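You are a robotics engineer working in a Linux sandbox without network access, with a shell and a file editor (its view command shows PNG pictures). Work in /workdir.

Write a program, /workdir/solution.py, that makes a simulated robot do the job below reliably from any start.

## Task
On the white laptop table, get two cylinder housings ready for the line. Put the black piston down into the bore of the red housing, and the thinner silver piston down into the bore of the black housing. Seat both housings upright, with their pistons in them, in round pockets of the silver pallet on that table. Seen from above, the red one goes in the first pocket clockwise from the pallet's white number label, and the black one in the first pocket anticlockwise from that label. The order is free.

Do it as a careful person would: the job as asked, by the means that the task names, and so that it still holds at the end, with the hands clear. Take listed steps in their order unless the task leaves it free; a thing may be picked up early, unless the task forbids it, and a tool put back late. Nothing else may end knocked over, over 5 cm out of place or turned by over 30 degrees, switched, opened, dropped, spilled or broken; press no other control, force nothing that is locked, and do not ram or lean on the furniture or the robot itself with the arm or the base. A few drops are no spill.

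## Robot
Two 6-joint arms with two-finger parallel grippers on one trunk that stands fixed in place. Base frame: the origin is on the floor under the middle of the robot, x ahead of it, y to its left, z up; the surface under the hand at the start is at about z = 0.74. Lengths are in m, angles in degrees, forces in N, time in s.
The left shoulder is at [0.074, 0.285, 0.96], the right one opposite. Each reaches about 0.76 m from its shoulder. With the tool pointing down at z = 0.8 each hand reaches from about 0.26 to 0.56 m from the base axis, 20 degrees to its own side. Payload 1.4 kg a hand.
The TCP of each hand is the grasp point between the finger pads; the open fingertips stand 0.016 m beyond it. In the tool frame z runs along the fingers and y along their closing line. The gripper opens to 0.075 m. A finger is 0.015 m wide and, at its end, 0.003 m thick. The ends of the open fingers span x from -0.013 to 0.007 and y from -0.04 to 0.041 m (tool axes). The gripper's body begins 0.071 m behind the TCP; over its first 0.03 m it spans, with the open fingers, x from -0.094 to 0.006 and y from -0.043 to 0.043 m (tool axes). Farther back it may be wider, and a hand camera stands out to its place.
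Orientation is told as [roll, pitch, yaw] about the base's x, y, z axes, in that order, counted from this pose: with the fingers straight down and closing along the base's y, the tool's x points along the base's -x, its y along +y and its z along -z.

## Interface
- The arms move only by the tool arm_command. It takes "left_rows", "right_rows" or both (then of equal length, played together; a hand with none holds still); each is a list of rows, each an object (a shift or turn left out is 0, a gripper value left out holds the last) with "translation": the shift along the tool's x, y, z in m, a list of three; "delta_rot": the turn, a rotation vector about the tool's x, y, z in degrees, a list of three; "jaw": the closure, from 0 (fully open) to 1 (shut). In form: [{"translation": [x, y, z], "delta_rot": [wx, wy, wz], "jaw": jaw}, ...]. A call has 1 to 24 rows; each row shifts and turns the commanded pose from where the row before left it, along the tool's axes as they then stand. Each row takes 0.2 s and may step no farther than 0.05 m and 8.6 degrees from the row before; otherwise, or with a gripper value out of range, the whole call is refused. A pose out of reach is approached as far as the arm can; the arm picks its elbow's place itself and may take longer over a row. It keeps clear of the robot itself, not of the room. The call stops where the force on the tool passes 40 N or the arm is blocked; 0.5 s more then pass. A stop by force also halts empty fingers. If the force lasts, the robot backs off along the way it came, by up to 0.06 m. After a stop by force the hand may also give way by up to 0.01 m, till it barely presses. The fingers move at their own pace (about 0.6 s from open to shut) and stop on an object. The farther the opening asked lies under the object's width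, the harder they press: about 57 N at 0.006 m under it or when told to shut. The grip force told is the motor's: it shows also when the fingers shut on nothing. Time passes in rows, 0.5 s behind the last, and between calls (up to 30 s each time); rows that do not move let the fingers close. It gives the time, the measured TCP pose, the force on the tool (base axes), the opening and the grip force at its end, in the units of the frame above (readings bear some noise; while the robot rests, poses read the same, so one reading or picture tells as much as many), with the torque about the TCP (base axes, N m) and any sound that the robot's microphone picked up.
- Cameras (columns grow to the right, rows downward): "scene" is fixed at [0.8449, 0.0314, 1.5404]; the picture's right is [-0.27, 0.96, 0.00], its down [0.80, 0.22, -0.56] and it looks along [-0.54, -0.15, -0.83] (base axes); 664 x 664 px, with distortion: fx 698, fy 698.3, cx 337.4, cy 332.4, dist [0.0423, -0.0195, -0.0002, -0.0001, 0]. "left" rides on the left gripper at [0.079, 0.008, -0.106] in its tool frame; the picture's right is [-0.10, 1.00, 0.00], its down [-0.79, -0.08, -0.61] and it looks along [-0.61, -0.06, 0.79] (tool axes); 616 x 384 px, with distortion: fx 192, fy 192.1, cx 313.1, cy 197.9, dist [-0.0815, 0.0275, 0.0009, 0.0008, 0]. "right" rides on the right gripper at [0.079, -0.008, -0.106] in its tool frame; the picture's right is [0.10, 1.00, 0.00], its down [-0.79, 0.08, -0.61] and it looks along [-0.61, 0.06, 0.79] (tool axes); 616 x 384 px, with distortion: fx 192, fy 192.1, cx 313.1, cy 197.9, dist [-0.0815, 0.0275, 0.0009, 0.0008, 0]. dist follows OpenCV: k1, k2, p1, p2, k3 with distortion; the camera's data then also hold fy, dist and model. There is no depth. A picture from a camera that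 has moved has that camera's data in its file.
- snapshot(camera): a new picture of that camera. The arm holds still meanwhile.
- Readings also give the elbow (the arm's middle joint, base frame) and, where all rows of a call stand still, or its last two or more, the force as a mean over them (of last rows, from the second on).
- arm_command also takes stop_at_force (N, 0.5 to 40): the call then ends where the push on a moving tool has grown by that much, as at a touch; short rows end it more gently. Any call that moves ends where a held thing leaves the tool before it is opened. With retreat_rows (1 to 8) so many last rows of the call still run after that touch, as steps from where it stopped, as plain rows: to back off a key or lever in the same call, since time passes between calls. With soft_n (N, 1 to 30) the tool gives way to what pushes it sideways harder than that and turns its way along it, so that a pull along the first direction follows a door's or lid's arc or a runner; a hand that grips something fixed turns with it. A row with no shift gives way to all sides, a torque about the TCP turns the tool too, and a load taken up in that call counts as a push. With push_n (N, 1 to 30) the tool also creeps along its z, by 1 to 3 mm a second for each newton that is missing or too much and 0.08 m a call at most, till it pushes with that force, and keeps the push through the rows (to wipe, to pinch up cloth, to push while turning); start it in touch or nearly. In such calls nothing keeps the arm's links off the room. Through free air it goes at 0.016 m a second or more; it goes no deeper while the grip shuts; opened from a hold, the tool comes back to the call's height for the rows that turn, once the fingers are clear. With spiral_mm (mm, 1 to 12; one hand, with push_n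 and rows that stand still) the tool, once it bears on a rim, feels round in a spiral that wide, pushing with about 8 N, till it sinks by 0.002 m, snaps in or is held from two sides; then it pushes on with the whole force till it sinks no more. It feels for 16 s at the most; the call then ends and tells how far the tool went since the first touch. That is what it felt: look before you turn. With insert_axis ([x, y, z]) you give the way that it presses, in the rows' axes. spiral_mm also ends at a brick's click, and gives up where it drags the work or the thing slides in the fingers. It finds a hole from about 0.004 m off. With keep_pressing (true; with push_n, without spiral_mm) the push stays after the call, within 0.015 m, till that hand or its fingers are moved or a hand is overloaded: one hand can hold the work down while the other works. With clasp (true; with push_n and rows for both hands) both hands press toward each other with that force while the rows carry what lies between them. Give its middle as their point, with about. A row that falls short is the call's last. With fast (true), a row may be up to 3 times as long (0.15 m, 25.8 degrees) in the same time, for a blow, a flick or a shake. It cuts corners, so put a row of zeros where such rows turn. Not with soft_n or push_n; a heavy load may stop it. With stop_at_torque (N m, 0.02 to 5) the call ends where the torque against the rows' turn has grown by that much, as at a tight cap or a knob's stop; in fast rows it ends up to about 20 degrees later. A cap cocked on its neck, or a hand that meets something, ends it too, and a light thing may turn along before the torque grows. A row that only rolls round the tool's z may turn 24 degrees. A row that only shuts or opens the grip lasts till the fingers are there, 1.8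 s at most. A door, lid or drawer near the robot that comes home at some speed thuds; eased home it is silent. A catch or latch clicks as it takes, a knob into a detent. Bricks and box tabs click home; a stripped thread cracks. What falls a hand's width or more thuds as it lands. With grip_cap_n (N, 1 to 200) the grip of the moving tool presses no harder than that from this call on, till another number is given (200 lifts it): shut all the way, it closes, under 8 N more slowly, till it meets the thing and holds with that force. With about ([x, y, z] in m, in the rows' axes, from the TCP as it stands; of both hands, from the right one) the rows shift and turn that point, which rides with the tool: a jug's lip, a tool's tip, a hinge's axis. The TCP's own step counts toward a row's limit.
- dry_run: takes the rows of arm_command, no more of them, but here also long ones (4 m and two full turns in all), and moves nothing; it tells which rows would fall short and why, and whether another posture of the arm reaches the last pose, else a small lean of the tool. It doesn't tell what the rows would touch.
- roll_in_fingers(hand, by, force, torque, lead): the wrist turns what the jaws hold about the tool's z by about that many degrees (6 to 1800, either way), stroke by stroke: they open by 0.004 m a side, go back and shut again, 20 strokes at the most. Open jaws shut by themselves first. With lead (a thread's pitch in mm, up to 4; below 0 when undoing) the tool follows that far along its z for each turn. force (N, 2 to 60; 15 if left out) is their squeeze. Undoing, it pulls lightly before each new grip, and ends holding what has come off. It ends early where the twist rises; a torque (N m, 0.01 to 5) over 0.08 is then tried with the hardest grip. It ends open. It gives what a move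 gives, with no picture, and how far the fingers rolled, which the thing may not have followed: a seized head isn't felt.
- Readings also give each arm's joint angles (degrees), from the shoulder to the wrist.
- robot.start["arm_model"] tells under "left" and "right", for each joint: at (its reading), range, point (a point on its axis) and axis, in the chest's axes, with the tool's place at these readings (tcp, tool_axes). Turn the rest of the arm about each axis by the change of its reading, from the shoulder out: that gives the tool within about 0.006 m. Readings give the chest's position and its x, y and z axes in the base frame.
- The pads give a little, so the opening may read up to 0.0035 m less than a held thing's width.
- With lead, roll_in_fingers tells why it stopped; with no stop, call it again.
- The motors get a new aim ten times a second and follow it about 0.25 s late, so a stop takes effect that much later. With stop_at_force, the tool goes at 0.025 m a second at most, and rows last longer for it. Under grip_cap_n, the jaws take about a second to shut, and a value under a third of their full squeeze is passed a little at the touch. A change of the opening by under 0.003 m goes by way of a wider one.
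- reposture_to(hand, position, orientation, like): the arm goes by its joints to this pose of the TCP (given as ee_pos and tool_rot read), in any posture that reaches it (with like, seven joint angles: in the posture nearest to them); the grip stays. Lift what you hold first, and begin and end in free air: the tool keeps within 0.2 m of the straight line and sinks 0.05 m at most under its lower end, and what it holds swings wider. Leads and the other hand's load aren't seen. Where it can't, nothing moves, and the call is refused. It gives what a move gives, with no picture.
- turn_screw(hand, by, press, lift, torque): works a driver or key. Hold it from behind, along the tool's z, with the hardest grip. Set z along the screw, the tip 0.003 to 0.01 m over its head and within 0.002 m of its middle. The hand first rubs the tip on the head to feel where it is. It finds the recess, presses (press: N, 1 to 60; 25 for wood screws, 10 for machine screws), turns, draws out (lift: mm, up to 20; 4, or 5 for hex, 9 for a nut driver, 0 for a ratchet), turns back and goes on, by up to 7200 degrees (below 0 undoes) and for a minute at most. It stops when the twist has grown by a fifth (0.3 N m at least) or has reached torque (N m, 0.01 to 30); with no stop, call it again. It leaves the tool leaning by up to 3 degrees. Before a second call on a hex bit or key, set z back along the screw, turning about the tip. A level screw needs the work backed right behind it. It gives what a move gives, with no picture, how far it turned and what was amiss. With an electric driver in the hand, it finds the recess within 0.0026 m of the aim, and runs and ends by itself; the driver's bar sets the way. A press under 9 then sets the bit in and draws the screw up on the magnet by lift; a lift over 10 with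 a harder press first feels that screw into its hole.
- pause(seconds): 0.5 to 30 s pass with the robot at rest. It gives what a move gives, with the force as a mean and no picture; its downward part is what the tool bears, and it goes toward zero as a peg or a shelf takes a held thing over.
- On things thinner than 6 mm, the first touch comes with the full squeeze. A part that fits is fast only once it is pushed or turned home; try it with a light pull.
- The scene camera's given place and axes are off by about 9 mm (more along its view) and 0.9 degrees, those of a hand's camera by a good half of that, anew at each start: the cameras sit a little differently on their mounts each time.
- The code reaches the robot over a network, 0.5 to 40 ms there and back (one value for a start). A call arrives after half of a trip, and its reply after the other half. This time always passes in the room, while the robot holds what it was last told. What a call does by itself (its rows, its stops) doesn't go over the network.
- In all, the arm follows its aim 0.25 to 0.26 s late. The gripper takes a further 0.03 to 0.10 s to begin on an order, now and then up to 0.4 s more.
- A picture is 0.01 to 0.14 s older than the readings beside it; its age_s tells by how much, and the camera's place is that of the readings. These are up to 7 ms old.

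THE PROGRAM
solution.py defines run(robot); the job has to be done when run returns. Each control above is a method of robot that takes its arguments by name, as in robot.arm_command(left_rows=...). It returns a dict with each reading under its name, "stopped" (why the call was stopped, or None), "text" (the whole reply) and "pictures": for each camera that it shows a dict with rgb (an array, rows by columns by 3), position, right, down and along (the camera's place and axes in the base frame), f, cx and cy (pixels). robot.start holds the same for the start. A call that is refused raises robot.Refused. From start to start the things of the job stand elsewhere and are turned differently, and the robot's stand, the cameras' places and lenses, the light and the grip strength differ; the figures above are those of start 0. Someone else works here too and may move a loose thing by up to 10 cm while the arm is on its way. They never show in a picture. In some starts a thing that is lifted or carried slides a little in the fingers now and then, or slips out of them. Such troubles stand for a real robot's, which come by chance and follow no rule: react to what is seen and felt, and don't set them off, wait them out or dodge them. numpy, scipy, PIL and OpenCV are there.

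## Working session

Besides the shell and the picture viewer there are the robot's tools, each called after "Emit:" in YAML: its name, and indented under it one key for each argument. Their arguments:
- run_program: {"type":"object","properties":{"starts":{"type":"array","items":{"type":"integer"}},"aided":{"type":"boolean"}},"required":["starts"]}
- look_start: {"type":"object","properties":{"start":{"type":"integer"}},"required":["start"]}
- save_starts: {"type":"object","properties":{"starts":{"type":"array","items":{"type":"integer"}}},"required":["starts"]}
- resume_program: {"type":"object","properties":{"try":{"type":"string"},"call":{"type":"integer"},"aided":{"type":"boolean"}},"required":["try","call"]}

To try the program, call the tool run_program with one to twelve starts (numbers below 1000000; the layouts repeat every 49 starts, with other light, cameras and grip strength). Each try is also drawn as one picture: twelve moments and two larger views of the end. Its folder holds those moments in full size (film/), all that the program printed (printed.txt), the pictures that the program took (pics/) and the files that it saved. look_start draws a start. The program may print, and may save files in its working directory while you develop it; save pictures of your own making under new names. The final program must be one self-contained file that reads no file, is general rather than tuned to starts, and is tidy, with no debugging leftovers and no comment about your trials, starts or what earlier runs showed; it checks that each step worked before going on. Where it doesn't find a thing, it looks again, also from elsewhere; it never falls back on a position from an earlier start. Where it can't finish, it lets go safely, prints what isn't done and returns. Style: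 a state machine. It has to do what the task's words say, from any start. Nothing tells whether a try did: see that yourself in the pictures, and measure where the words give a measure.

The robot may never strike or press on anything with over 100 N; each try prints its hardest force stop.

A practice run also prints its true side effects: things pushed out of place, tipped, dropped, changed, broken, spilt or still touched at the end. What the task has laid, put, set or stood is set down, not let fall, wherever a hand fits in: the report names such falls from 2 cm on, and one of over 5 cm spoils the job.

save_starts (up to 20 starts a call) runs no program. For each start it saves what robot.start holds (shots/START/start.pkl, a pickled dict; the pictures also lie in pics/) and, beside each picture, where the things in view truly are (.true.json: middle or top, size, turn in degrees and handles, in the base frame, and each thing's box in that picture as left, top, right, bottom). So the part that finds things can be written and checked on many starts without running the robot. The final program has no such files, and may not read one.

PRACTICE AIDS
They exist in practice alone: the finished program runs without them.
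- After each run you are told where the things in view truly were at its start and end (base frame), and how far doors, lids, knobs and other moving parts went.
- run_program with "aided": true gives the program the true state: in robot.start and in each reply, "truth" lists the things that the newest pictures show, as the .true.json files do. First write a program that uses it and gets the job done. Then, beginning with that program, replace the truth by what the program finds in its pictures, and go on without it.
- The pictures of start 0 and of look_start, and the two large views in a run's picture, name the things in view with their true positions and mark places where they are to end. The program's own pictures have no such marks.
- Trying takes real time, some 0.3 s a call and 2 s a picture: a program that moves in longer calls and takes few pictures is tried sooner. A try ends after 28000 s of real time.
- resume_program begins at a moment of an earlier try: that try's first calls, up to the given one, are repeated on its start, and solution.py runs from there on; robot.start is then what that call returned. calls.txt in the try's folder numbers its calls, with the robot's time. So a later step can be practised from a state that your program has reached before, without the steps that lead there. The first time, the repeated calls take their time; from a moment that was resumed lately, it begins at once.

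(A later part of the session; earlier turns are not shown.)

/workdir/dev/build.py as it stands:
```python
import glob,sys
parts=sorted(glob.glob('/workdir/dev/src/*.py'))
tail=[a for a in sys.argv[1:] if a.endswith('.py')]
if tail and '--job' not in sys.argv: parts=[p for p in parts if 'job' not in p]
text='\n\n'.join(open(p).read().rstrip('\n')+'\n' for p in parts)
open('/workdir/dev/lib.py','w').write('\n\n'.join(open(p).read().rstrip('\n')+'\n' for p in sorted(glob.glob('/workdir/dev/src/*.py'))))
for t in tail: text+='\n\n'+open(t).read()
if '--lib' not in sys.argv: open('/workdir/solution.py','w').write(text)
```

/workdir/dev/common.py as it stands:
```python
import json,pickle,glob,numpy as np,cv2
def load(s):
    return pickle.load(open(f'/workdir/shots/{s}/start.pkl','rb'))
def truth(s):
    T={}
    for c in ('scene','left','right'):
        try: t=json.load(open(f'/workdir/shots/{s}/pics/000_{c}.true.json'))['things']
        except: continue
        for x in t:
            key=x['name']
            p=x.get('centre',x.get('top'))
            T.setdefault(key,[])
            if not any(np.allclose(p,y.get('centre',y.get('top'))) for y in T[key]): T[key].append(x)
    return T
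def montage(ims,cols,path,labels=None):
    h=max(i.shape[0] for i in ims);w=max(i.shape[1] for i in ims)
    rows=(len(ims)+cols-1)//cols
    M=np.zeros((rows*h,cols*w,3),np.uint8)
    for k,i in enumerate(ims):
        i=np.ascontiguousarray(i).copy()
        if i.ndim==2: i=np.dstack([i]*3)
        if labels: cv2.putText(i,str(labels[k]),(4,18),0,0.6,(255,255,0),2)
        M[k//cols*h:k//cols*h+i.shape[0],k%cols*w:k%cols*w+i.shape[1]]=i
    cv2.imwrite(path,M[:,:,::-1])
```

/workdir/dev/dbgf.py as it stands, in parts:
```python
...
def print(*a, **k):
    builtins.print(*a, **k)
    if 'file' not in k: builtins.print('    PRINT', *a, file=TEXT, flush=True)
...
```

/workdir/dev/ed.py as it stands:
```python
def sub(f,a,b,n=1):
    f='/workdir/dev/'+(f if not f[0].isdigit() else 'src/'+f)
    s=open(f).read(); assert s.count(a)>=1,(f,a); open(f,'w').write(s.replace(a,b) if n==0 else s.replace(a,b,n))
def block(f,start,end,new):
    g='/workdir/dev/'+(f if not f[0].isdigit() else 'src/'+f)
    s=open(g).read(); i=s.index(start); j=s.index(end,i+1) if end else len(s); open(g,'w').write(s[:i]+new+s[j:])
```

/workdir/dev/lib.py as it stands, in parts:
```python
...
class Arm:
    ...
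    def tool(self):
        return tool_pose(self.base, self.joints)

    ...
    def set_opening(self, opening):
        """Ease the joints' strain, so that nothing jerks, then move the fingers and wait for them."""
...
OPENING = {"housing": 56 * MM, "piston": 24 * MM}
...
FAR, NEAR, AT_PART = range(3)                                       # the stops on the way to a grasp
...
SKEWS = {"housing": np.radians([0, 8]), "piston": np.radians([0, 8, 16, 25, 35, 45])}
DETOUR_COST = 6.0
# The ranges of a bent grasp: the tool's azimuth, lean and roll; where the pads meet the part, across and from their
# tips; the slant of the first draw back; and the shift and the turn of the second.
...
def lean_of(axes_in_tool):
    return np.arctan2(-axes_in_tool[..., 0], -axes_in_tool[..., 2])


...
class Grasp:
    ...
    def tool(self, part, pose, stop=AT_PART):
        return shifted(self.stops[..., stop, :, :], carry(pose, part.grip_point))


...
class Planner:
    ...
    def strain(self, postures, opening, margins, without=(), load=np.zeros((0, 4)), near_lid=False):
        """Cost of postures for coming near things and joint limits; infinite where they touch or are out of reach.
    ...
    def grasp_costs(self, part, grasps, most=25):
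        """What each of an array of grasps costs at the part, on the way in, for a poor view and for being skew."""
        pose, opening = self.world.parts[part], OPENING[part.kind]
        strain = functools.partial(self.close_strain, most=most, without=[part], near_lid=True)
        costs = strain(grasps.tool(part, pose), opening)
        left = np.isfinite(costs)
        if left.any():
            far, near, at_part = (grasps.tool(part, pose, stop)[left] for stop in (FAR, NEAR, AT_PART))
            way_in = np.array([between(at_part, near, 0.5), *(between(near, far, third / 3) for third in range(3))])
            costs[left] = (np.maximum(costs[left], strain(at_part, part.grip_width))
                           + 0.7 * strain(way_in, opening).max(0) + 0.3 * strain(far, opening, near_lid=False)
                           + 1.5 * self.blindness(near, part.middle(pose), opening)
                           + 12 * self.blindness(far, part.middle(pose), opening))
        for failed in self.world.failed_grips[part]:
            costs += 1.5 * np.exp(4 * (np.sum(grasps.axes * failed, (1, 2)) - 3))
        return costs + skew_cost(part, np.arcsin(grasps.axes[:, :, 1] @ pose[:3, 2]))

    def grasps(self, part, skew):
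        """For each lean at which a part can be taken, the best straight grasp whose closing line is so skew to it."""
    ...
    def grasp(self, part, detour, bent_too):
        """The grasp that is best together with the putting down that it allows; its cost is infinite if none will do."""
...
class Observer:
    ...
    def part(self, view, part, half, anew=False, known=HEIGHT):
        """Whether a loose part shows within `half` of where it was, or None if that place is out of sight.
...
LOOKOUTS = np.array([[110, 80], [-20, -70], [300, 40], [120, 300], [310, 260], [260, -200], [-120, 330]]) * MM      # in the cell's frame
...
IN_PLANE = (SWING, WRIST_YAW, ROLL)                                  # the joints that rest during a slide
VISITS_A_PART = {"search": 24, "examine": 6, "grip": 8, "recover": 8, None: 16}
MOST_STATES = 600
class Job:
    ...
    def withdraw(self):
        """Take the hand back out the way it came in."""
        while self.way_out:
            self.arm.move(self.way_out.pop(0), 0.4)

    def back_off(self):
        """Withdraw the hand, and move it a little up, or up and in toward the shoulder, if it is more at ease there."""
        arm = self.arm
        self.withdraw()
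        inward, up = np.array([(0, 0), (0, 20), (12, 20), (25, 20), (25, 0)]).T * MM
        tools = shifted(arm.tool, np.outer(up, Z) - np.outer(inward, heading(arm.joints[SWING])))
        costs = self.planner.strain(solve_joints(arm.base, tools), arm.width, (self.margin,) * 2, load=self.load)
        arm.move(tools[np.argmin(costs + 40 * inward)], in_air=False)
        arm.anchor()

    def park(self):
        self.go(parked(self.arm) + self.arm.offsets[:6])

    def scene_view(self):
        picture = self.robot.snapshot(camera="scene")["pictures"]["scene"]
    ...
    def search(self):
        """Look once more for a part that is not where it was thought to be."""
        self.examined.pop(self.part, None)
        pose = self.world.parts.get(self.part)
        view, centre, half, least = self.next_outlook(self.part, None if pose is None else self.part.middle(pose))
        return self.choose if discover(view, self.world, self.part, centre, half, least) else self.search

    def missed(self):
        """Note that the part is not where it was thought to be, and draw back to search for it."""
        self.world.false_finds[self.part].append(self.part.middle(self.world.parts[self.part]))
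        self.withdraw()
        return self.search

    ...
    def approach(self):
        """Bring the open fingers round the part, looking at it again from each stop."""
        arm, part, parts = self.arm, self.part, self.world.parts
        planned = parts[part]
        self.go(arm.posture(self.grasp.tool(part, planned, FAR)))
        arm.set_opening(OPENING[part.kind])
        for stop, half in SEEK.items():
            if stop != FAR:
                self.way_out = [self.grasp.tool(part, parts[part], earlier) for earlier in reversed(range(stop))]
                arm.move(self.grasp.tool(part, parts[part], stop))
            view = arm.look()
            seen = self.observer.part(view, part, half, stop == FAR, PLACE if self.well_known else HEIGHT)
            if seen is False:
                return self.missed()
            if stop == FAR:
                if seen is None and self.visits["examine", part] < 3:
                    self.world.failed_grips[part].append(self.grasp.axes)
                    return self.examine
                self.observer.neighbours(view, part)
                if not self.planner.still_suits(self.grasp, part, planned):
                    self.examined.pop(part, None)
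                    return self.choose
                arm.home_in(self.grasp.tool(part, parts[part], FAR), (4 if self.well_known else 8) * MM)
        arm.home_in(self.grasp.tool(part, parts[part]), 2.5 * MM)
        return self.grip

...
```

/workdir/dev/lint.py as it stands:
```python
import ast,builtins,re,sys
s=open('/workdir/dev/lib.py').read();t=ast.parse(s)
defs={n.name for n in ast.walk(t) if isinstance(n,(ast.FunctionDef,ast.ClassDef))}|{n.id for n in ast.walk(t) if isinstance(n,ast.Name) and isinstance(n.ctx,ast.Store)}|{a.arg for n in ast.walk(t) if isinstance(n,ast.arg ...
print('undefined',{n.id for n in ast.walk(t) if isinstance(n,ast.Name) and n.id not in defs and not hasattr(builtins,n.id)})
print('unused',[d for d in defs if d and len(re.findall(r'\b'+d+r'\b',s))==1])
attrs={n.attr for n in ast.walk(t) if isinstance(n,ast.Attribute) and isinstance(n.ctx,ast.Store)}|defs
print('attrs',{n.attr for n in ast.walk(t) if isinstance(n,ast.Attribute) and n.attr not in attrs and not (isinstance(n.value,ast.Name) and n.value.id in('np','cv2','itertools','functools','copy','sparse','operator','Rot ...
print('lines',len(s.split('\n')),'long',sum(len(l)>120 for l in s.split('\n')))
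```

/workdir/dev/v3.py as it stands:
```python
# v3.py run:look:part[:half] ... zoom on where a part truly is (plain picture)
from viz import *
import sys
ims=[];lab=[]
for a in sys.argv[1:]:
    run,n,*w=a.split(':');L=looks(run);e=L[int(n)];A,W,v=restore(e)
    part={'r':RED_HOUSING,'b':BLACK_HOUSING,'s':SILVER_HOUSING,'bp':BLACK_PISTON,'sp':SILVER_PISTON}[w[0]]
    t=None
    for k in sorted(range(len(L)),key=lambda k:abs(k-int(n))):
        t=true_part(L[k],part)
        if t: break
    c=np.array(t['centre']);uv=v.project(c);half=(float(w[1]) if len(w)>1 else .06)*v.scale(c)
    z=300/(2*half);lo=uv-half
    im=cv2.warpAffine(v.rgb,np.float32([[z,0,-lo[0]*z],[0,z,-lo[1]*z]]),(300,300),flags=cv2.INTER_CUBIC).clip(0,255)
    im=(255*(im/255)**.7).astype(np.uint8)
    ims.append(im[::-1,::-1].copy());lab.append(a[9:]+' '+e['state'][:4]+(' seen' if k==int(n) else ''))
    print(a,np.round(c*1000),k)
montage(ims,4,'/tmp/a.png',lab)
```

```bash
cd /workdir/dev; cat > /tmp/e.py <<'E'
from ed import *
sub('60_plan','''DETOUR_COST = 6.0
''','''CLEAR_OF_DISC = np.radians([-80, 125])                              # at other leans the pads meet a piston's disc first
DETOUR_COST = 6.0
''')
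sub('60_plan','''        costs = strain(grasps.tool(part, pose), opening)
        left''','''        costs = strain(grasps.tool(part, pose), opening)
        if part.kind == "piston":
            costs[np.digitize(lean_of(pose[:3, 2] @ grasps.axes), CLEAR_OF_DISC) != 1] = np.inf
        left''')
sub('70_job','''        self.withdraw()
        return self.search

    def examine''','''        self.withdraw()
        return self.search

    def failed(self):
        """Note that the grasp has failed, and draw back to examine the part; if it keeps failing, it may not be the part."""
        failures = self.world.failed_grips[self.part]
        failures.append(self.grasp.axes)
        self.withdraw()
        return self.examine if len(failures) % 4 else self.missed()

    def examine''')
sub('70_job','''            if seen is False:
                return self.missed()
            if stop == FAR:
                if seen is None and self.visits["examine", part] < 3:
                    self.world.failed_grips[part].append(self.grasp.axes)
                    return self.examine
''','''            if seen is False and stop == FAR and not self.well_known:
                return self.missed()
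            trusted = self.well_known and self.visits["examine", part] >= 3
            if not (seen or trusted or (seen is None and stop != FAR)):
                return self.failed()
            if stop == FAR:
''')
sub('70_job','''            self.world.failed_grips[part].append(self.grasp.axes)
            arm.set_opening(OPENING[part.kind])
            self.withdraw()
            return self.examine
''','''            arm.set_opening(OPENING[part.kind])
            return self.failed()
''')
sub('70_job','''        self.examined.pop(self.part, None)
        pose = self.world.parts.get(self.part)
''','''        self.examined.pop(self.part, None)
        if self.outlooks[self.part] == 3 + len(LOOKOUTS):
            self.world.false_finds[self.part].clear()
        pose = self.world.parts.get(self.part)
''')
sub('70_job','"examine": 6,','"examine": 10,')
E
PYTHONPATH=.:$PYTHONPATH python /tmp/e.py; cat src/55_world.py; sed -n 175,278p src/30_shapes.py
```

```text
# ---------------------------------------------------------------- what stands where

@dataclass
class Solid:
    """A box, or a cylinder about its z axis: the pose of its middle and its half sizes."""
    pose: np.ndarray
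    half: np.ndarray
    is_round: bool = False

    def distance(self, points):
        local = np.abs((points - self.pose[:3, 3]) @ self.pose[:3, :3])
        beyond = [local[..., axis] - self.half[axis] for axis in range(3)]
        if self.is_round:
            beyond[:2] = [np.hypot(local[..., 0], local[..., 1]) - self.half[0]]
        return np.sqrt(sum(gap.clip(0) ** 2 for gap in beyond)) + np.maximum.reduce(beyond).clip(None, 0)

    def blocks(self, starts, ends):
        """Whether the straight ways between these points pass through it; a cylinder counts as a box."""
        start, step = (starts - self.pose[:3, 3]) @ self.pose[:3, :3], (ends - starts) @ self.pose[:3, :3] + 1e-12
        near, far = np.sort([(-self.half - start) / step, (self.half - start) / step], 0)
        return np.maximum(near.max(-1), 0) < np.minimum(far.min(-1), 1)


def box(pose, low, high):
    """A box by two opposite corners, in mm in a frame."""
    low, high = np.array(low) * MM, np.array(high) * MM
    return Solid(pose @ frame((low + high) / 2), (high - low) / 2)


TABLE = box(frame(TABLE_Z * Z), (-900, -1200, -200), (1500, 1200, 0))
HOUSING_TOP_Z = Pallet.top_z - Pallet.pocket_depth + RED_HOUSING.height
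FLOORS = (TABLE_Z, Pallet.top_z, HOUSING_TOP_Z, TABLE_Z + Cell.laptop_height)


class World:
    """The poses of the cell, the pallet and the parts, as far as they are known."""
    pocket_sides = {RED_HOUSING: -1, BLACK_HOUSING: 1}      # clockwise and anticlockwise from the label
    housing_for = {BLACK_PISTON: RED_HOUSING, SILVER_PISTON: BLACK_HOUSING}

    def __init__(self):
        self.cell = self.pallet = None
        self.parts = {}
        self.placed = set()
        self.ends_told = set()                      # housings of which it has been seen which end is open
        self.failed_grips = defaultdict(list)       # of each part, the tool's axes
        self.false_finds = defaultdict(list)        # of each part, places where it proved not to be

    def seat(self, part):
        """The pose in which a part is to end."""
        if part.kind == "housing":
            return self.pallet @ frame([*Pallet.pocket * [1, self.pocket_sides[part]], -Pallet.pocket_depth])
        housing = self.housing_for[part]
        return (self.parts[housing] if housing in self.placed else self.seat(housing)) @ frame(BORE_FLOOR * Z)

    def over_pallet(self, place):
        return self.pallet is not None and np.all(np.abs(carry(inverse(self.pallet), place)[:2]) < Pallet.half_size)

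    def on_pallet(self):
        return {part: pose for part, pose in self.parts.items() if self.over_pallet(part.middle(pose))}

    def move_pallet(self, pose):
        """Take a new pose of the pallet; what stands on it goes with it."""
        pose = levelled(pose, Pallet.top_z)
        for part, before in self.on_pallet().items():
            self.parts[part] = pose @ inverse(self.pallet) @ before
        self.pallet = pose

    def floor_at(self, place):
        """Height of what a part would stand on at a place; None off the table."""
        if self.over_pallet(place):
            seated = self.placed.intersection(self.pocket_sides)
            taken = any(length((self.seat(housing)[:3, 3] - place)[:2]) < housing.radius for housing in seated)
            return HOUSING_TOP_Z if taken else Pallet.top_z
        spot = tuple(map(float, carry(inverse(self.cell), place)[:2]))
        for area, height in ((Cell.laptop, Cell.laptop_height), (Cell.table, 0)):
            if cv2.pointPolygonTest(np.float32(area), spot, False) > 0:
                return TABLE_Z + height
        return None

    def furniture(self):
        """The laptop with its lid, plug and lead, the next station, and the robot's own beam, trunk and shoulders."""
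        solids = [box(self.cell, (-370, -12, 0), (0, 250, 24)),
                  box(self.cell @ Laptop.lid, (-370, -4, -4), (0, 250, 7)),
                  box(self.cell, (0, 152, 0), (36, 168, 30)),
                  box(self.cell, (445, -500, -200), (1200, 290, 85)),
                  box(self.cell, (520, -500, 0), (1200, 290, 250)),
                  box(frame(), (-60, -425, 825), (190, 425, 895)),
                  box(frame(), (-60, -60, 825), (60, 60, 1400)),
                  *(Solid(frame([0.06, y, 0.985]), np.array([0.07, 0.07, 0.095]), True) for y in (-0.3, 0.3))]
        for start, end in zip(Cell.lead, Cell.lead[1:]):
            stretch = self.cell @ frame([*start, 0], turn(bearing(end - start) * Z))
            solids.append(box(stretch, (0, -4, 0), (length(end - start) / MM, 4, 15 if start[0] < 0.1 else 10)))
        return solids

    def lid_zone(self):
        """The space round and under the laptop's lid, which the hand enters only on the way to a grasp."""
        return box(self.cell @ Laptop.lid, (-370, -4, -14), (12, 262, 200))

    def obstacles(self, without=()):
        """All that stands on or over the table: the furniture, the pallet and the parts."""
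        solids = self.furniture()
        if self.pallet is not None:
            solids.append(box(self.pallet, (*-Pallet.half_size / MM, -41), (*Pallet.half_size / MM, 0)))
        for part, pose in self.parts.items():
            if part not in without:
                half = np.array([part.radius, part.radius, 0.5 * part.height])
                solids.append(Solid(pose @ frame(half[2] * Z), half, True))
        return solids


def ball(place, size):
    return place + size * np.r_[np.eye(3), -np.eye(3)]


def screened(solids, eyes, place, size=10 * MM):
    """For each eye, the share of a ball round a place that those solids hide which are not at the place itself."""
    others = [solid for solid in solids if solid.distance(place) > 3 * MM]
    return np.any([solid.blocks(ball(place, size), eyes[..., None, :]) for solid in others], 0).mean(-1)
        radius, _, top = ROD
        sign = -1 if self.piston.shiny else 1
        end = ring(radius, top, 20, sign)
        sides = [heading(bearing(eye) + side * 90 * DEG) for side in (-1, 1)]
        return np.vstack([end[end[:, 6:9] @ eye < 0]]
                         + [line(radius * out + top * Z, radius * out + (top - 6 * MM) * Z, 3, out, sign) for out in sides])


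class Cell(Shape):
    """The fixed furniture, in a frame on the table under the end of the laptop's hinge.

    x runs along the hinge away from the laptop, y toward the front of the keyboard.
    """
    faint = 5.0
    table = np.array([[-570, -404], [410, -370], [385, 435], [-595, 401]]) * MM
    paper = np.array([[111, -298], [407, -288], [400, -77], [104, -87]]) * MM
    laptop = np.array([[-370, -12], [0, -12], [0, 250], [-370, 250]]) * MM
    laptop_height, table_thickness = 24 * MM, 28 * MM
    lead = np.array([[35, 162], [100, 167], [190, 182], [250, 187], [310, 181], [370, 159], [430, 118]]) * MM
    work_middle = np.array([180, 130, 0]) * MM

    @classmethod
    def outline(cls, eye):
        laptop = polygon(cls.laptop, 5 * MM, 1)
        laptop = laptop[laptop[:, 1] > cls.laptop[0, 1] + MM]
        laptop[:, 2] = cls.laptop_height * (np.sum((eye - laptop[:, :3]) * laptop[:, 6:9], 1) < 0)
        table = polygon(cls.table, 8 * MM, -1)
        table = table[table[:, 0] > -0.1]
        underside = table[np.sum((eye - table[:, :3]) * table[:, 6:9], 1) > 0.1]
        underside[:, 2], underside[:, 9] = -cls.table_thickness, 0
        return np.vstack([laptop, table, underside, polygon(cls.paper, 5 * MM, -1)])


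class Laptop(Shape):
    """The corner of the laptop as it shows from nearby, in the cell's frame."""
    faint = 10.0
    lid = frame(29 * MM * Z, turn(125 * DEG * X))       # y runs up the lid, z out of its back
    lid_faces = np.array([-5, 7]) * MM
    screen = np.array([[-15, 200, -3], [-15, 20, -3], [-120, 20, -3]]) * MM

    @classmethod
    def outline(cls, eye):
        beside, _, behind = carry(inverse(cls.lid), eye)
        lid = [line((0, 0.01, z), (0, 0.2, z), 40, out * Z if beside > 0 else X, 1)
               for z, out in zip(cls.lid_faces, (-1, 1)) if (beside > 0) != ((behind - z) * out > 0)]
        if behind < -0.01:
            lid += [line(*cls.screen[:2], 36, X, -1), line(*cls.screen[1:], 24, -Y, -1)]
        rear, z = Cell.laptop[0, 1], MM if beside > 0 else Cell.laptop_height
        base = [line((0, rear + 4 * MM, z), (0, 0.13, z), 30, -Z if beside > 0 else X, 1)]
        if beside > 0.02 and eye[1] > 0:
            base.append(line((0, rear, 3 * MM), (0, rear, 21 * MM), 8, -Y, 1))
        return np.vstack([placed_outline(cls.lid, edges) for edges in lid] + base)


class Pallet(Shape):
    """The pallet's top face; its x axis points at the number label."""
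    top_z = 0.781
    half_size = np.array([62, 88.5]) * MM
    pocket = np.array([34, 55.5]) * MM
    pocket_depth = 4 * MM
    edges = np.vstack(
        [ring(20.6 * MM, 0.25 * MM, 48, 1, (sx * 34 * MM, sy * 55.5 * MM)) for sx in (-1, 1) for sy in (-1, 1)]
        + [ring(4.1 * MM, 0, 12, 1, (sx * 11 * MM, sy * 72.5 * MM)) for sx in (-1, 1) for sy in (-1, 1)]
        + [ring(2.6 * MM, 0, 12, 1),
           polygon(np.array([[41, -23.2], [56.6, -23.2], [56.6, 27.2], [41, 27.2]]) * MM, 2 * MM, -1),
           polygon(np.array([[57.2, -71.3], [57.2, 71.3], [46.2, 82.3], [-46.2, 82.3], [-57.2, 71.3],
                             [-57.2, -71.3], [-46.2, -82.3], [46.2, -82.3]]) * MM, 4 * MM, 0)])

    @classmethod
    def outline(cls, eye):
        return cls.edges


@dataclass
class Fingers(Shape):
    """The two fingers at a given opening, in the tool frame."""
    width: float
    faint = 8.0
    # One finger, with y counted outward from its pad: three corners of its back, three of its pad.
    corners = np.array([[6.8, 2.95, 15.4], [6.9, 7.65, -11.8], [7.2, 18.1, -37.3],
                        [-2.6, 0, 17.1], [-16.8, 0, 1.6], [-32.6, 0, -22.6]]) * MM

    def placed(self, points, side):
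        return (points + 0.5 * self.width * Y) * [1, side, 1]

    def outline(self, eye):
        edges = []
        for side in (-1, 1):
            corners = self.placed(self.corners, side)
            for first, count, out in ((0, 12, 1), (1, 10, 1), (3, 5, -1), (4, 8, -1)):
                start, step = corners[first], corners[first + 1] - corners[first]
                edges.append(line(start + 0.12 * step, start + 0.85 * step, count, side * out * Y, 1))
            tip = corners[0] - side * 1.4 * MM * Y
            edges.append(line(tip - 0.3 * MM * Y, tip + 0.3 * MM * Y, 3, Z, 1))
        return np.vstack(edges)

    def hide(self, view, tool):
        """Mark in a hand camera's view what the fingers and the gripper's body cover."""
        view.hide(carry(tool, grid([-94, 6], [-43, 43], [-100, -71]) * MM))
        root = np.array([[7, 32, -66], [7, 0, -66], [-75, 0, -66], [7, 0, -12]]) * MM
        tip = np.r_[self.corners[[0, 1, 3, 4]], [[6.7 * MM, 0, 15.3 * MM], root[3]]]
        for side, block in itertools.product((-1, 1), (tip, np.r_[self.corners[[1, 2, 4, 5]], root])):
            view.hide(carry(tool, self.placed(block, side)))
        view.hidden = cv2.dilate(view.hidden, np.ones((4, 4), np.uint8))Traceback (most recent call last):
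  File "/tmp/e.py", line 2, in <module>
    sub('60_plan','''DETOUR_COST = 6.0
    ~~~^^^^^^^^^^^^^^^^^^^^^^^^^^^^^^^
    ''','''CLEAR_OF_DISC = np.radians([-80, 125])                              # at other leans the pads meet a piston's disc first
    ^^^^^^^^^^^^^^^^^^^^^^^^^^^^^^^^^^^^^^^^^^^^^^^^^^^^^^^^^^^^^^^^^^^^^^^^^^^^^^^^^^^^^^^^^^^^^^^^^^^^^^^^^^^^^^^^^^^^^^^^^^^^^^^
    DETOUR_COST = 6.0
    ^^^^^^^^^^^^^^^^^
    ''')
    ^^^^
  File "/workdir/dev/ed.py", line 3, in sub
    s=open(f).read(); assert s.count(a)>=1,(f,a); open(f,'w').write(s.replace(a,b) if n==0 else s.replace(a,b,n))
      ~~~~^^^
FileNotFoundError: [Errno 2] No such file or directory: '/workdir/dev/src/60_plan'
```

```bash
cd /workdir/dev; sed -i -E "s/sub\('([0-9]+_[a-z]+)',/sub('\1.py',/" /tmp/e.py; PYTHONPATH=.:$PYTHONPATH python /tmp/e.py; python build.py --lib; python lint.py | tail -5
```

```text
undefined set()
unused ['__str__']
attrs {'norm', 'issuperset', 'choice', 'LinAlgError', 'get', 'argmin', 'pop', 'snapshot', 'sum', 'as_matrix', 'as_rotvec', 'lstsq', 'clip', 'suppress', 'T', 'discard', 'sort', 'ravel', 'reposture_to', 'intersection', 'svd', 'flat', 'inv', 'uniform', 'add', 'default_rng', 'reduce', 'append', 'arm_command', 'tolist', 'astype', 'solve', 'min', 'reshape', 'any', 'mean', 'swapaxes', 'argmax', '__name__', 'as_euler', 'Refused', 'normal', 'items', 'max'}
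lines 2173 long 35
```

```bash
cd /workdir/dev; cat pl.py; cat g10.py; cat r6.py; ls ../shots | tr '\n' ' '
```

```text
from d4 import *
class Fake:
    Refused=Exception
    def __init__(s,k): s.start=load(k)
def world_of(s):
    cam,cell,pal=C[s];T=truth(s);W=World();W.cell=shifted(room(T),.74*Z) if 'laptop lid' in T else cell
    if 'carrier pallet' in T: t=T['carrier pallet'][0];W.pallet=frame([*t['centre'][:2],.781],turn(t['yaw']*DEG*Z))
    else: W.pallet=levelled(pal,.781)
    v=View(load(s)['pictures']['scene'],cam)
    for p,t in true_parts(T).items():
        ax=Z
        if t['tilt']>8:
            f=search_part(v,p,np.array(t['centre']),.03,TABLE_Z,lambda p:True);ax=f.pose[:3,2]
        W.parts[p]=p.resting(t['centre'],ax,TABLE_Z)
    return W
def plan_all(s):
    W=world_of(s);R=Fake(s);arms=[Arm(R,'right'),Arm(R,'left')];o=f'{s:2d}';t0=time.time()
    base=arms[s==38].base;order=sorted((RED_HOUSING,BLACK_HOUSING),key=lambda p:-length((W.seat(p)[:3,3]-base)[:2]))+[BLACK_PISTON,SILVER_PISTON]
    for p in order:
        for A in (arms[::-1] if s==38 else arms):
            P=Planner(A,W);g=P.grasp(p)
            if g: break
        o+=f" |{p.colour[0]}{p.kind[0]}{'L' if A.side=='left' else ''} "
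        if not g: o+='NONE'
        else:
            pose=W.parts[p];T=g.tool(p,pose);H=squared_up(p,inverse(T)@pose);sl=P.slide(p,H);q=solve_joints(A.base,T)/DEG
            sk=np.arcsin(T[:3,1]@pose[:3,2])/DEG
            o+=f"c{g.cost:.1f} l{lean_of(H[:3,2])/DEG:.0f}"+(f" y{q[4]:.0f},{q[5]:.0f}" if abs(q[4])+abs(q[5])>30 else '')+(f" sk{sk:.0f}" if abs(sk)>3 else '')+(' b' if g.bite<.004 else '')
            if sl and sl.cost<DETOUR_COST+1: o+=(f" t{sl.tilt/DEG:.0f}" if round(sl.tilt/DEG) not in(8,20) else '')+(f" s{(sl.spin-sl.plane)/DEG:.0f}" if abs(sl.spin-sl.plane)>.1 else '')
            else: d=P.set_down(p,H);o+=f" DOWN t{tilt_of(d.pose)/DEG:.0f}"
        W.parts[p]=W.seat(p)
    print(o,f'{time.time()-t0:.0f}s',flush=True)
if __name__=='__main__':
    for s in (range(int(sys.argv[1]),49,2) if len(sys.argv)==2 else map(int,sys.argv[2:])): plan_all(s)
from g8 import *
s=int(sys.argv[1])
for sh in (True,False):
  W,A,solids=setup(s,sh)
  for c in ([-31,-41],) if s==5 else ([-37,-59],):
    pose=W.cell@frame(np.r_[c,0]*MM)
    for lim in (20,35,50):
      res=[]
      for seed in (0,1):
        def T_of(c):
            ax=tool_axes(*c[:,:3].T);p=np.c_[c[:,4],np.sign(c[:,5])*(np.abs(c[:,5])/2-.008),np.full(len(c),.013)]
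            return frame(pose[:3,3]+c[:,3:4]*Z-(ax@p[...,None])[...,0],ax)
        op=lambda c:np.abs(c[:,5]).clip(.016)
        def f(c):
            c[:,5]=np.sign(c[:,5])*op(c)
            return evaluate(A,solids,T_of(c),op(c),.002)[0]-(np.abs(T_of(c)[:,2,1])>np.sin(lim*DEG))
        res.append(optimise(f,np.r_[np.radians([-200,0,-200]),.006,-.005,-.075],np.r_[np.radians([200,85,200]),.021,.004,.075],seed=seed))
      b,v=max(res,key=lambda r:r[1]);print(s,sh,lim,(b[3:]/MM).round(),tell(W,A,solids,T_of(b[None]),op(b[None]),.002),flush=True)
from pl import *
import lib
from g8 import gaps,names
s=7;W=world_of(s);R=Fake(s);A=Arm(R,'right');part=RED_HOUSING
W.parts={};k=float(sys.argv[1]);lib.skew_cost=lambda s:(s/(k*DEG))**2;lib.OPENING['housing']=float(sys.argv[2])*MM
for r in (.69,.70,.71,.72,.73):
    pose=W.parts[part]=frame([*(A.base[:2]+r*heading(15*DEG)[:2]),TABLE_Z]);P=Planner(A,W);g=P.bent_grasp(part,0)
    if not np.isfinite(g.cost): print(r,'none');continue
    T=g.tool(part,pose);q=solve_joints(A.base,T);G=gaps(A,[TABLE],q[None],np.array([OPENING[part.kind]]))
    print(r,f'c{g.cost:.1f} lean {lean_of(T[2,:3])/DEG:.0f} skew {np.arcsin(T[2,1])/DEG:.0f}',(q/DEG).round(),{k:int(x.min()/MM) for k,x in G.items()},carry(inverse(T)@pose,part.grip_point)/MM,flush=True)
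0 1 10 11 12 13 14 15 16 17 18 19 2 20 21 22 23 24 25 26 27 28 29 3 30 31 32 33 34 35 36 37 38 39 4 40 41 42 43 44 45 46 47 48 49 5 50 51 52 53 54 55 56 57 58 59 6 7 8 9 
```

```bash
cd /workdir/dev
python - <<'E'
from viz import *
from common import *
ims=[]
for s in (5,38):
    im=load(s)['pictures']['scene']['rgb'];ims.append(im)
    T=truth(s)
    print(s,{k:[(np.round(np.array(t.get('centre',t.get('top')))*1000).tolist(),t.get('yaw')) for t in v] for k,v in T.items() if any(w in k for w in ('piston','bore housing','laptop','carrier'))})
cv2.imwrite('/tmp/a.png',np.hstack(ims)[...,::-1])
E
cat g8.py
```

```text
5 {'large piston': [([684.0, -165.0, 752.0], -119.0)], 'small piston': [([484.0, -460.0, 752.0], 76.0)], 'large-bore housing': [([556.0, -327.0, 752.0], -52.0), ([552.0, -410.0, 752.0], 135.0)], 'small-bore housing': [([485.0, -141.0, 762.0], 153.0)], 'carrier pallet': [([356.0, -68.0, 760.0], -136.0)], 'laptop': [([263.0, -448.0, 752.0], -137.0)], 'laptop lid': [([394.0, -588.0, 869.0], None)]}
38 {'large piston': [([534.0, 423.0, 752.0], -3.0), ([381.0, 670.0, 818.0], -135.0)], 'small piston': [([790.0, 244.0, 752.0], -160.0), ([401.0, 650.0, 818.0], -135.0)], 'large-bore housing': [([639.0, 286.0, 752.0], -157.0)], 'small-bore housing': [([500.0, 332.0, 752.0], 136.0)], 'carrier pallet': [([445.0, 25.0, 760.0], -140.0)]}
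from pl import *
import lib,os
LOW=np.array([-140,-85,26,-87,-84,-117])*DEG;HIGH=np.array([140,115,170,87,84,117])*DEG
names=['table','base','lid','sh']
def gaps(A,solids,post,opening):
    links=link_frames(A.base,post);o,ax=links[-1];out={}
    F=FINGER_SPHERES
    pts=np.concatenate([(F[None,:,:3]+opening[:,None,None]/2*Y)*[1,s,1] for s in(-1,1)],1);rad=np.r_[F[:,3],F[:,3]]
    P=o[:,None]+pts@ax.swapaxes(1,2)
    out['fing']=np.array([(s.distance(P)-rad).min(1) for s in solids])
    camera = np.r_[carry(A.mount, CAMERA_SPHERE[:3]), CAMERA_SPHERE[3]]
    forearm = [(x, 0, FOREARM[2], 0.048) for x in np.linspace(0, FOREARM[0], 9)]
    wrist = [(0, 0, 0, 0.046)] + [(WRIST_LINK, 0, z, 0.036) for z in (0, 0.03, 0.058)]
    for k,((o,ax),sp) in {'body':(links[-1],HAND_SPHERES),'cam':(links[-1],camera[None]),'fore':(links[2],np.array(forearm)),'wrist':(links[3],np.array(wrist))}.items():
        out[k]=np.array([(s.distance(o[:,None]+sp[:,:3]@ax.swapaxes(1,2))-sp[:,3]).min(1) for s in solids])
    return out
def setup(s,sh=True):
    W=world_of(s);R=Fake(s);A=Arm(R,os.environ.get('SIDE','left' if s==38 else 'right'))
    if SILVER_HOUSING not in W.parts: W.parts[SILVER_HOUSING]=W.cell@frame([.052,-.05,0])
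    F=W.furniture();solids=[TABLE,F[0],F[1]]+[Solid(W.parts[SILVER_HOUSING]@frame(.0125*Z),np.array([.02,.02,.0125]),True)]*sh
    return W,A,solids
def optimise(f,low,high,n=30000,its=22,seed=0):
    rng=np.random.default_rng(seed);c=rng.uniform(low,high,(n,len(low)))
    for sp in np.geomspace(.15,.005,its):
        v=f(c);o=np.argsort(-v)[:25];best=c[o[0]],v[o[0]]
        c=np.r_[c[o],(rng.choice(c[o],500)+rng.normal(0,sp,(500,len(low)))*(high-low)*(rng.random((500,len(low)))<.6)).clip(low,high)]
    return best
def evaluate(A,solids,T,op,tip_table=0):
    q=solve_joints(A.base,T);ok=((q>LOW)&(q<HIGH)).all(1);v=np.full(len(T),-1.)
    G=gaps(A,solids,q[ok],op[ok]);G['fing'][0]+=tip_table
    v[ok]=np.min([g.min(0) for g in G.values()],0);return v,q,G
def tell(W,A,solids,T,op,tt=0):
    v,q,G=evaluate(A,solids,T,op,tt);z=T[0,:3,2]@W.cell[:3,:3]
    return f'gap {v[0]/MM:.0f} op {op[0]/MM:.0f} skew {np.arcsin(T[0,2,1])/DEG:.0f} lean {lean_of(T[0,2,:3])/DEG:.0f} tilt {np.arccos(-z[2])/DEG:.0f} to {bearing(z)/DEG:.0f} y-> {bearing(T[0,:3,1]@W.cell[:3,:3])/DEG:.0f} q {(q[0]/DEG).round().astype(int)} '+' '.join(f'{k}:{names[int(g[:,0].argmin())]}' for k,g in G.items() if g[:,0].min()<v[0]+.002)
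if __name__=='__main__':
  for s in map(int,sys.argv[1:]):
    for sh in (True,False):
        W,A,solids=setup(s,sh);pose=W.parts[SILVER_PISTON];c=carry(inverse(W.cell),pose[:3,3]);print(s,sh,(c/MM).round(),'base',(carry(inverse(W.cell),A.base)/MM).round())
        for name,op,maxskew in(('grip24',.024,90),('grip16',.016,90),('grip24 skew<25',.024,25)):
            def T_of(c):
                ax=tool_axes(*c[:,:3].T);return frame(carry(pose,.021*Z)-ax@np.array([0,0,.012]),ax)
            f=lambda c:evaluate(A,solids,T_of(c),np.full(len(c),op))[0]-(np.abs(T_of(c)[:,2,1])>np.sin(maxskew*DEG))
            b,v=optimise(f,np.radians([-200,0,-200]),np.radians([200,85,200]));print('  ',name,tell(W,A,solids,T_of(b[None]),np.array([op])),flush=True)
        for name,d in(('tip -x',[-14,0,9]),('tip +y',[0,14,9]),('tip -x+y',[-10,10,9])):
            def T_of(c):
                ax=tool_axes(*c[:,:3].T);tip=np.c_[np.full(len(c),.002),np.sign(c[:,3])*(np.abs(c[:,3])/2+.0015),np.full(len(c),.016)]
                return frame(carry(W.cell,carry(inverse(W.cell),pose[:3,3])+np.array(d)*MM)-(ax@tip[...,None])[...,0],ax)
            f=lambda c:evaluate(A,solids,T_of(c),np.abs(c[:,3]),.012)[0]
            b,v=optimise(f,np.r_[np.radians([-200,0,-200]),-.075],np.r_[np.radians([200,85,200]),.075]);print('  ',name,np.sign(b[3]),tell(W,A,solids,T_of(b[None]),np.abs(b[3:]),.012),flush=True)
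```

View /tmp/a.png

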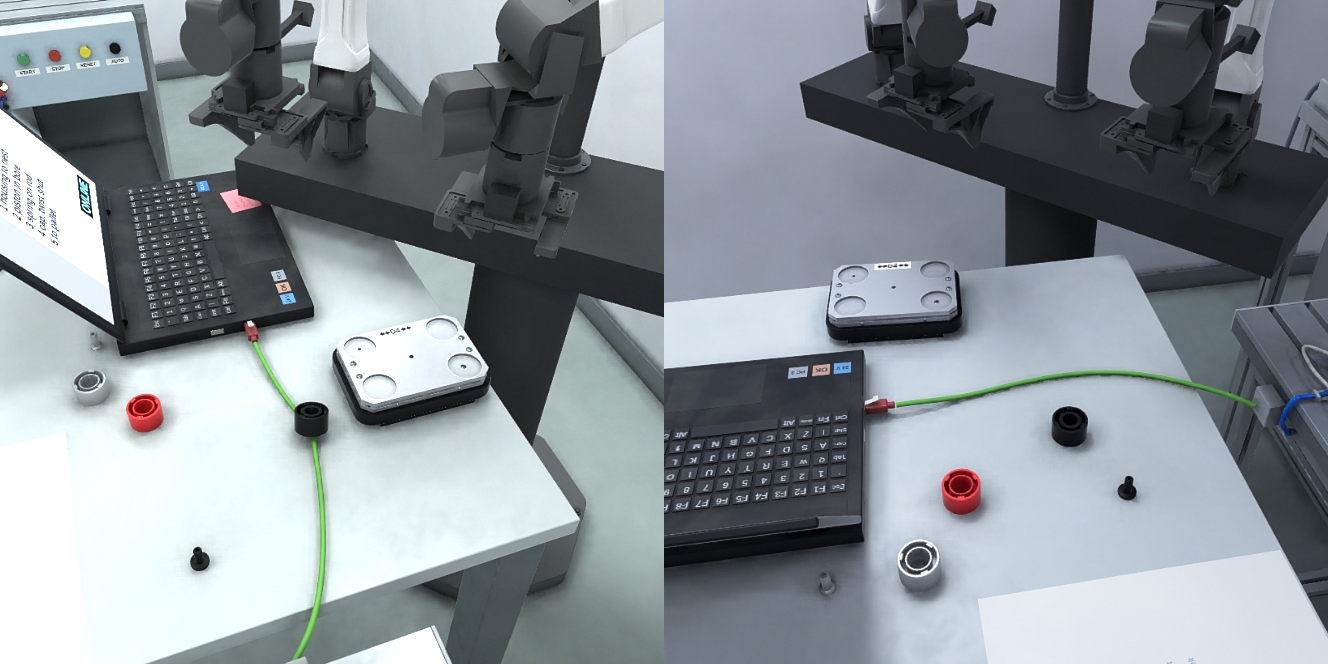

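```bash
cd /workdir/dev; python - <<'E'
from common import *
import json
for s in (5,):
    T=truth(s)
    for k,v in T.items(): print(k,[{a:b for a,b in t.items() if a not in('name','box')} for t in v][:1])
E
python g8.py 5; ls ../runs/018_start17
```

```text
large piston [{'centre': [0.684, -0.165, 0.752], 'size': [0.02, 0.019, 0.024], 'yaw': -119.0, 'tilt': 0, 'foot_top_z': [0.74, 0.764]}]
housing red [{'top': [0.556, -0.327, 0.743], 'size': [0.021, 0.021], 'yaw': -42.0}]
small piston [{'centre': [0.484, -0.46, 0.752], 'size': [0.016, 0.016, 0.024], 'yaw': 76.0, 'tilt': 0, 'foot_top_z': [0.74, 0.764]}]
housing black [{'top': [0.487, -0.14, 0.753], 'size': [0.017, 0.017], 'yaw': 62.0}]
large-bore housing [{'centre': [0.556, -0.327, 0.752], 'size': [0.04, 0.04, 0.025], 'yaw': -52.0, 'tilt': 0, 'foot_top_z': [0.74, 0.765]}]
fourth pocket of pallet 04 [{'top': [0.293, -0.052, 0.777], 'size': [0.042, 0.042], 'yaw': -136.0}]
small-bore housing [{'centre': [0.485, -0.141, 0.762], 'size': [0.04, 0.04, 0.025], 'yaw': 153.0, 'tilt': 19, 'foot_top_z': [0.741, 0.783]}]
second pocket of pallet 04 [{'top': [0.37, -0.131, 0.777], 'size': [0.042, 0.042], 'yaw': -136.0}]
carrier pallet [{'centre': [0.356, -0.068, 0.76], 'size': [0.124, 0.177, 0.041], 'yaw': -136.0, 'tilt': 0, 'foot_top_z': [0.74, 0.781]}]
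network plug tab [{'centre': [0.379, -0.285, 0.765], 'handles': [[0.381, -0.283, 0.768]], 'moves': 'turns', 'axis': [-0.68, 0.73, 0.0], 'pivot': [0.372, -0.292, 0.761], 'now': -0.0, 'shut_open': [0.0, 18.0]}]
network plug [{'centre': [0.379, -0.285, 0.754], 'size': [0.046, 0.014, 0.012], 'yaw': -137.0, 'tilt': 0, 'foot_top_z': [0.748, 0.76]}]
laptop [{'centre': [0.263, -0.448, 0.752], 'size': [0.37, 0.262, 0.024], 'yaw': -137.0, 'tilt': 0, 'foot_top_z': [0.74, 0.764]}]
laptop lid [{'centre': [0.394, -0.588, 0.869], 'handles': [[0.441, -0.639, 0.967]], 'moves': 'turns', 'axis': [0.73, 0.68, 0.0], 'pivot': [0.344, -0.535, 0.769], 'now': 125.2, 'shut_open': [0.0, 135.0]}]
network lead [{'centre': [0.549, -0.12, 0.746], 'corners': [[0.398, -0.268, 0.754], [0.739, -0.03, 0.75], [0.739, -0.03, 0.75], [0.398, -0.268, 0.754]], 'top_z': 0.754}]
5 True [-31. -41.   0.] base [-232.  366.  220.]
   grip24 gap -5 op 24 skew -39 lean -40 tilt 53 to -151 y-> 82 q [ -2  88  29  83  50 -14] fing:sh
   grip16 gap -4 op 16 skew -35 lean -42 tilt 52 to -151 y-> 86 q [ -2  87  31  82  50 -18] fing:table body:table
   grip24 skew<25 gap -7 op 24 skew -14 lean 58 tilt 59 to -121 y-> -22 q [ -4  46 106   3  55  44] fing:lid
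   tip -x -1.0 gap 7 op 74 skew 21 lean -39 tilt 44 to -177 y-> 116 q [ -4  76  49  87  32 -71] fing:base body:lid
   tip +y -1.0 gap 3 op 75 skew 22 lean -24 tilt 32 to 164 y-> 115 q [ -6  72  48  87  17 -74] fing:lid cam:lid
   tip -x+y -1.0 gap 4 op 75 skew 19 lean -38 tilt 42 to -180 y-> 113 q [ -3  76  49  87  29 -67] fing:lid
5 False [-31. -41.   0.] base [-232.  366.  220.]
   grip24 gap -5 op 24 skew -39 lean -40 tilt 53 to -151 y-> 82 q [ -2  89  27  85  50 -13] fing:lid
   grip16 gap -4 op 16 skew -69 lean -23 tilt 70 to -143 y-> 62 q [ 0 93 26 86 68 18] fing:lid body:table
   grip24 skew<25 gap -7 op 24 skew -14 lean 58 tilt 59 to -121 y-> -22 q [ -4  46 106   3  55  44] fing:lid
   tip -x -1.0 gap 7 op 75 skew 20 lean -40 tilt 44 to -177 y-> 115 q [ -3  77  49  87  32 -70] fing:lid
   tip +y -1.0 gap 3 op 75 skew 22 lean -24 tilt 32 to 164 y-> 115 q [ -6  72  48  87  17 -74] fing:lid cam:lid
   tip -x+y -1.0 gap 4 op 75 skew 19 lean -38 tilt 42 to -180 y-> 113 q [ -3  76  49  87  29 -67] fing:lid
calls.txt
film
film.png
log.pkl
log.txt
pics
printed.txt
solution.py
```

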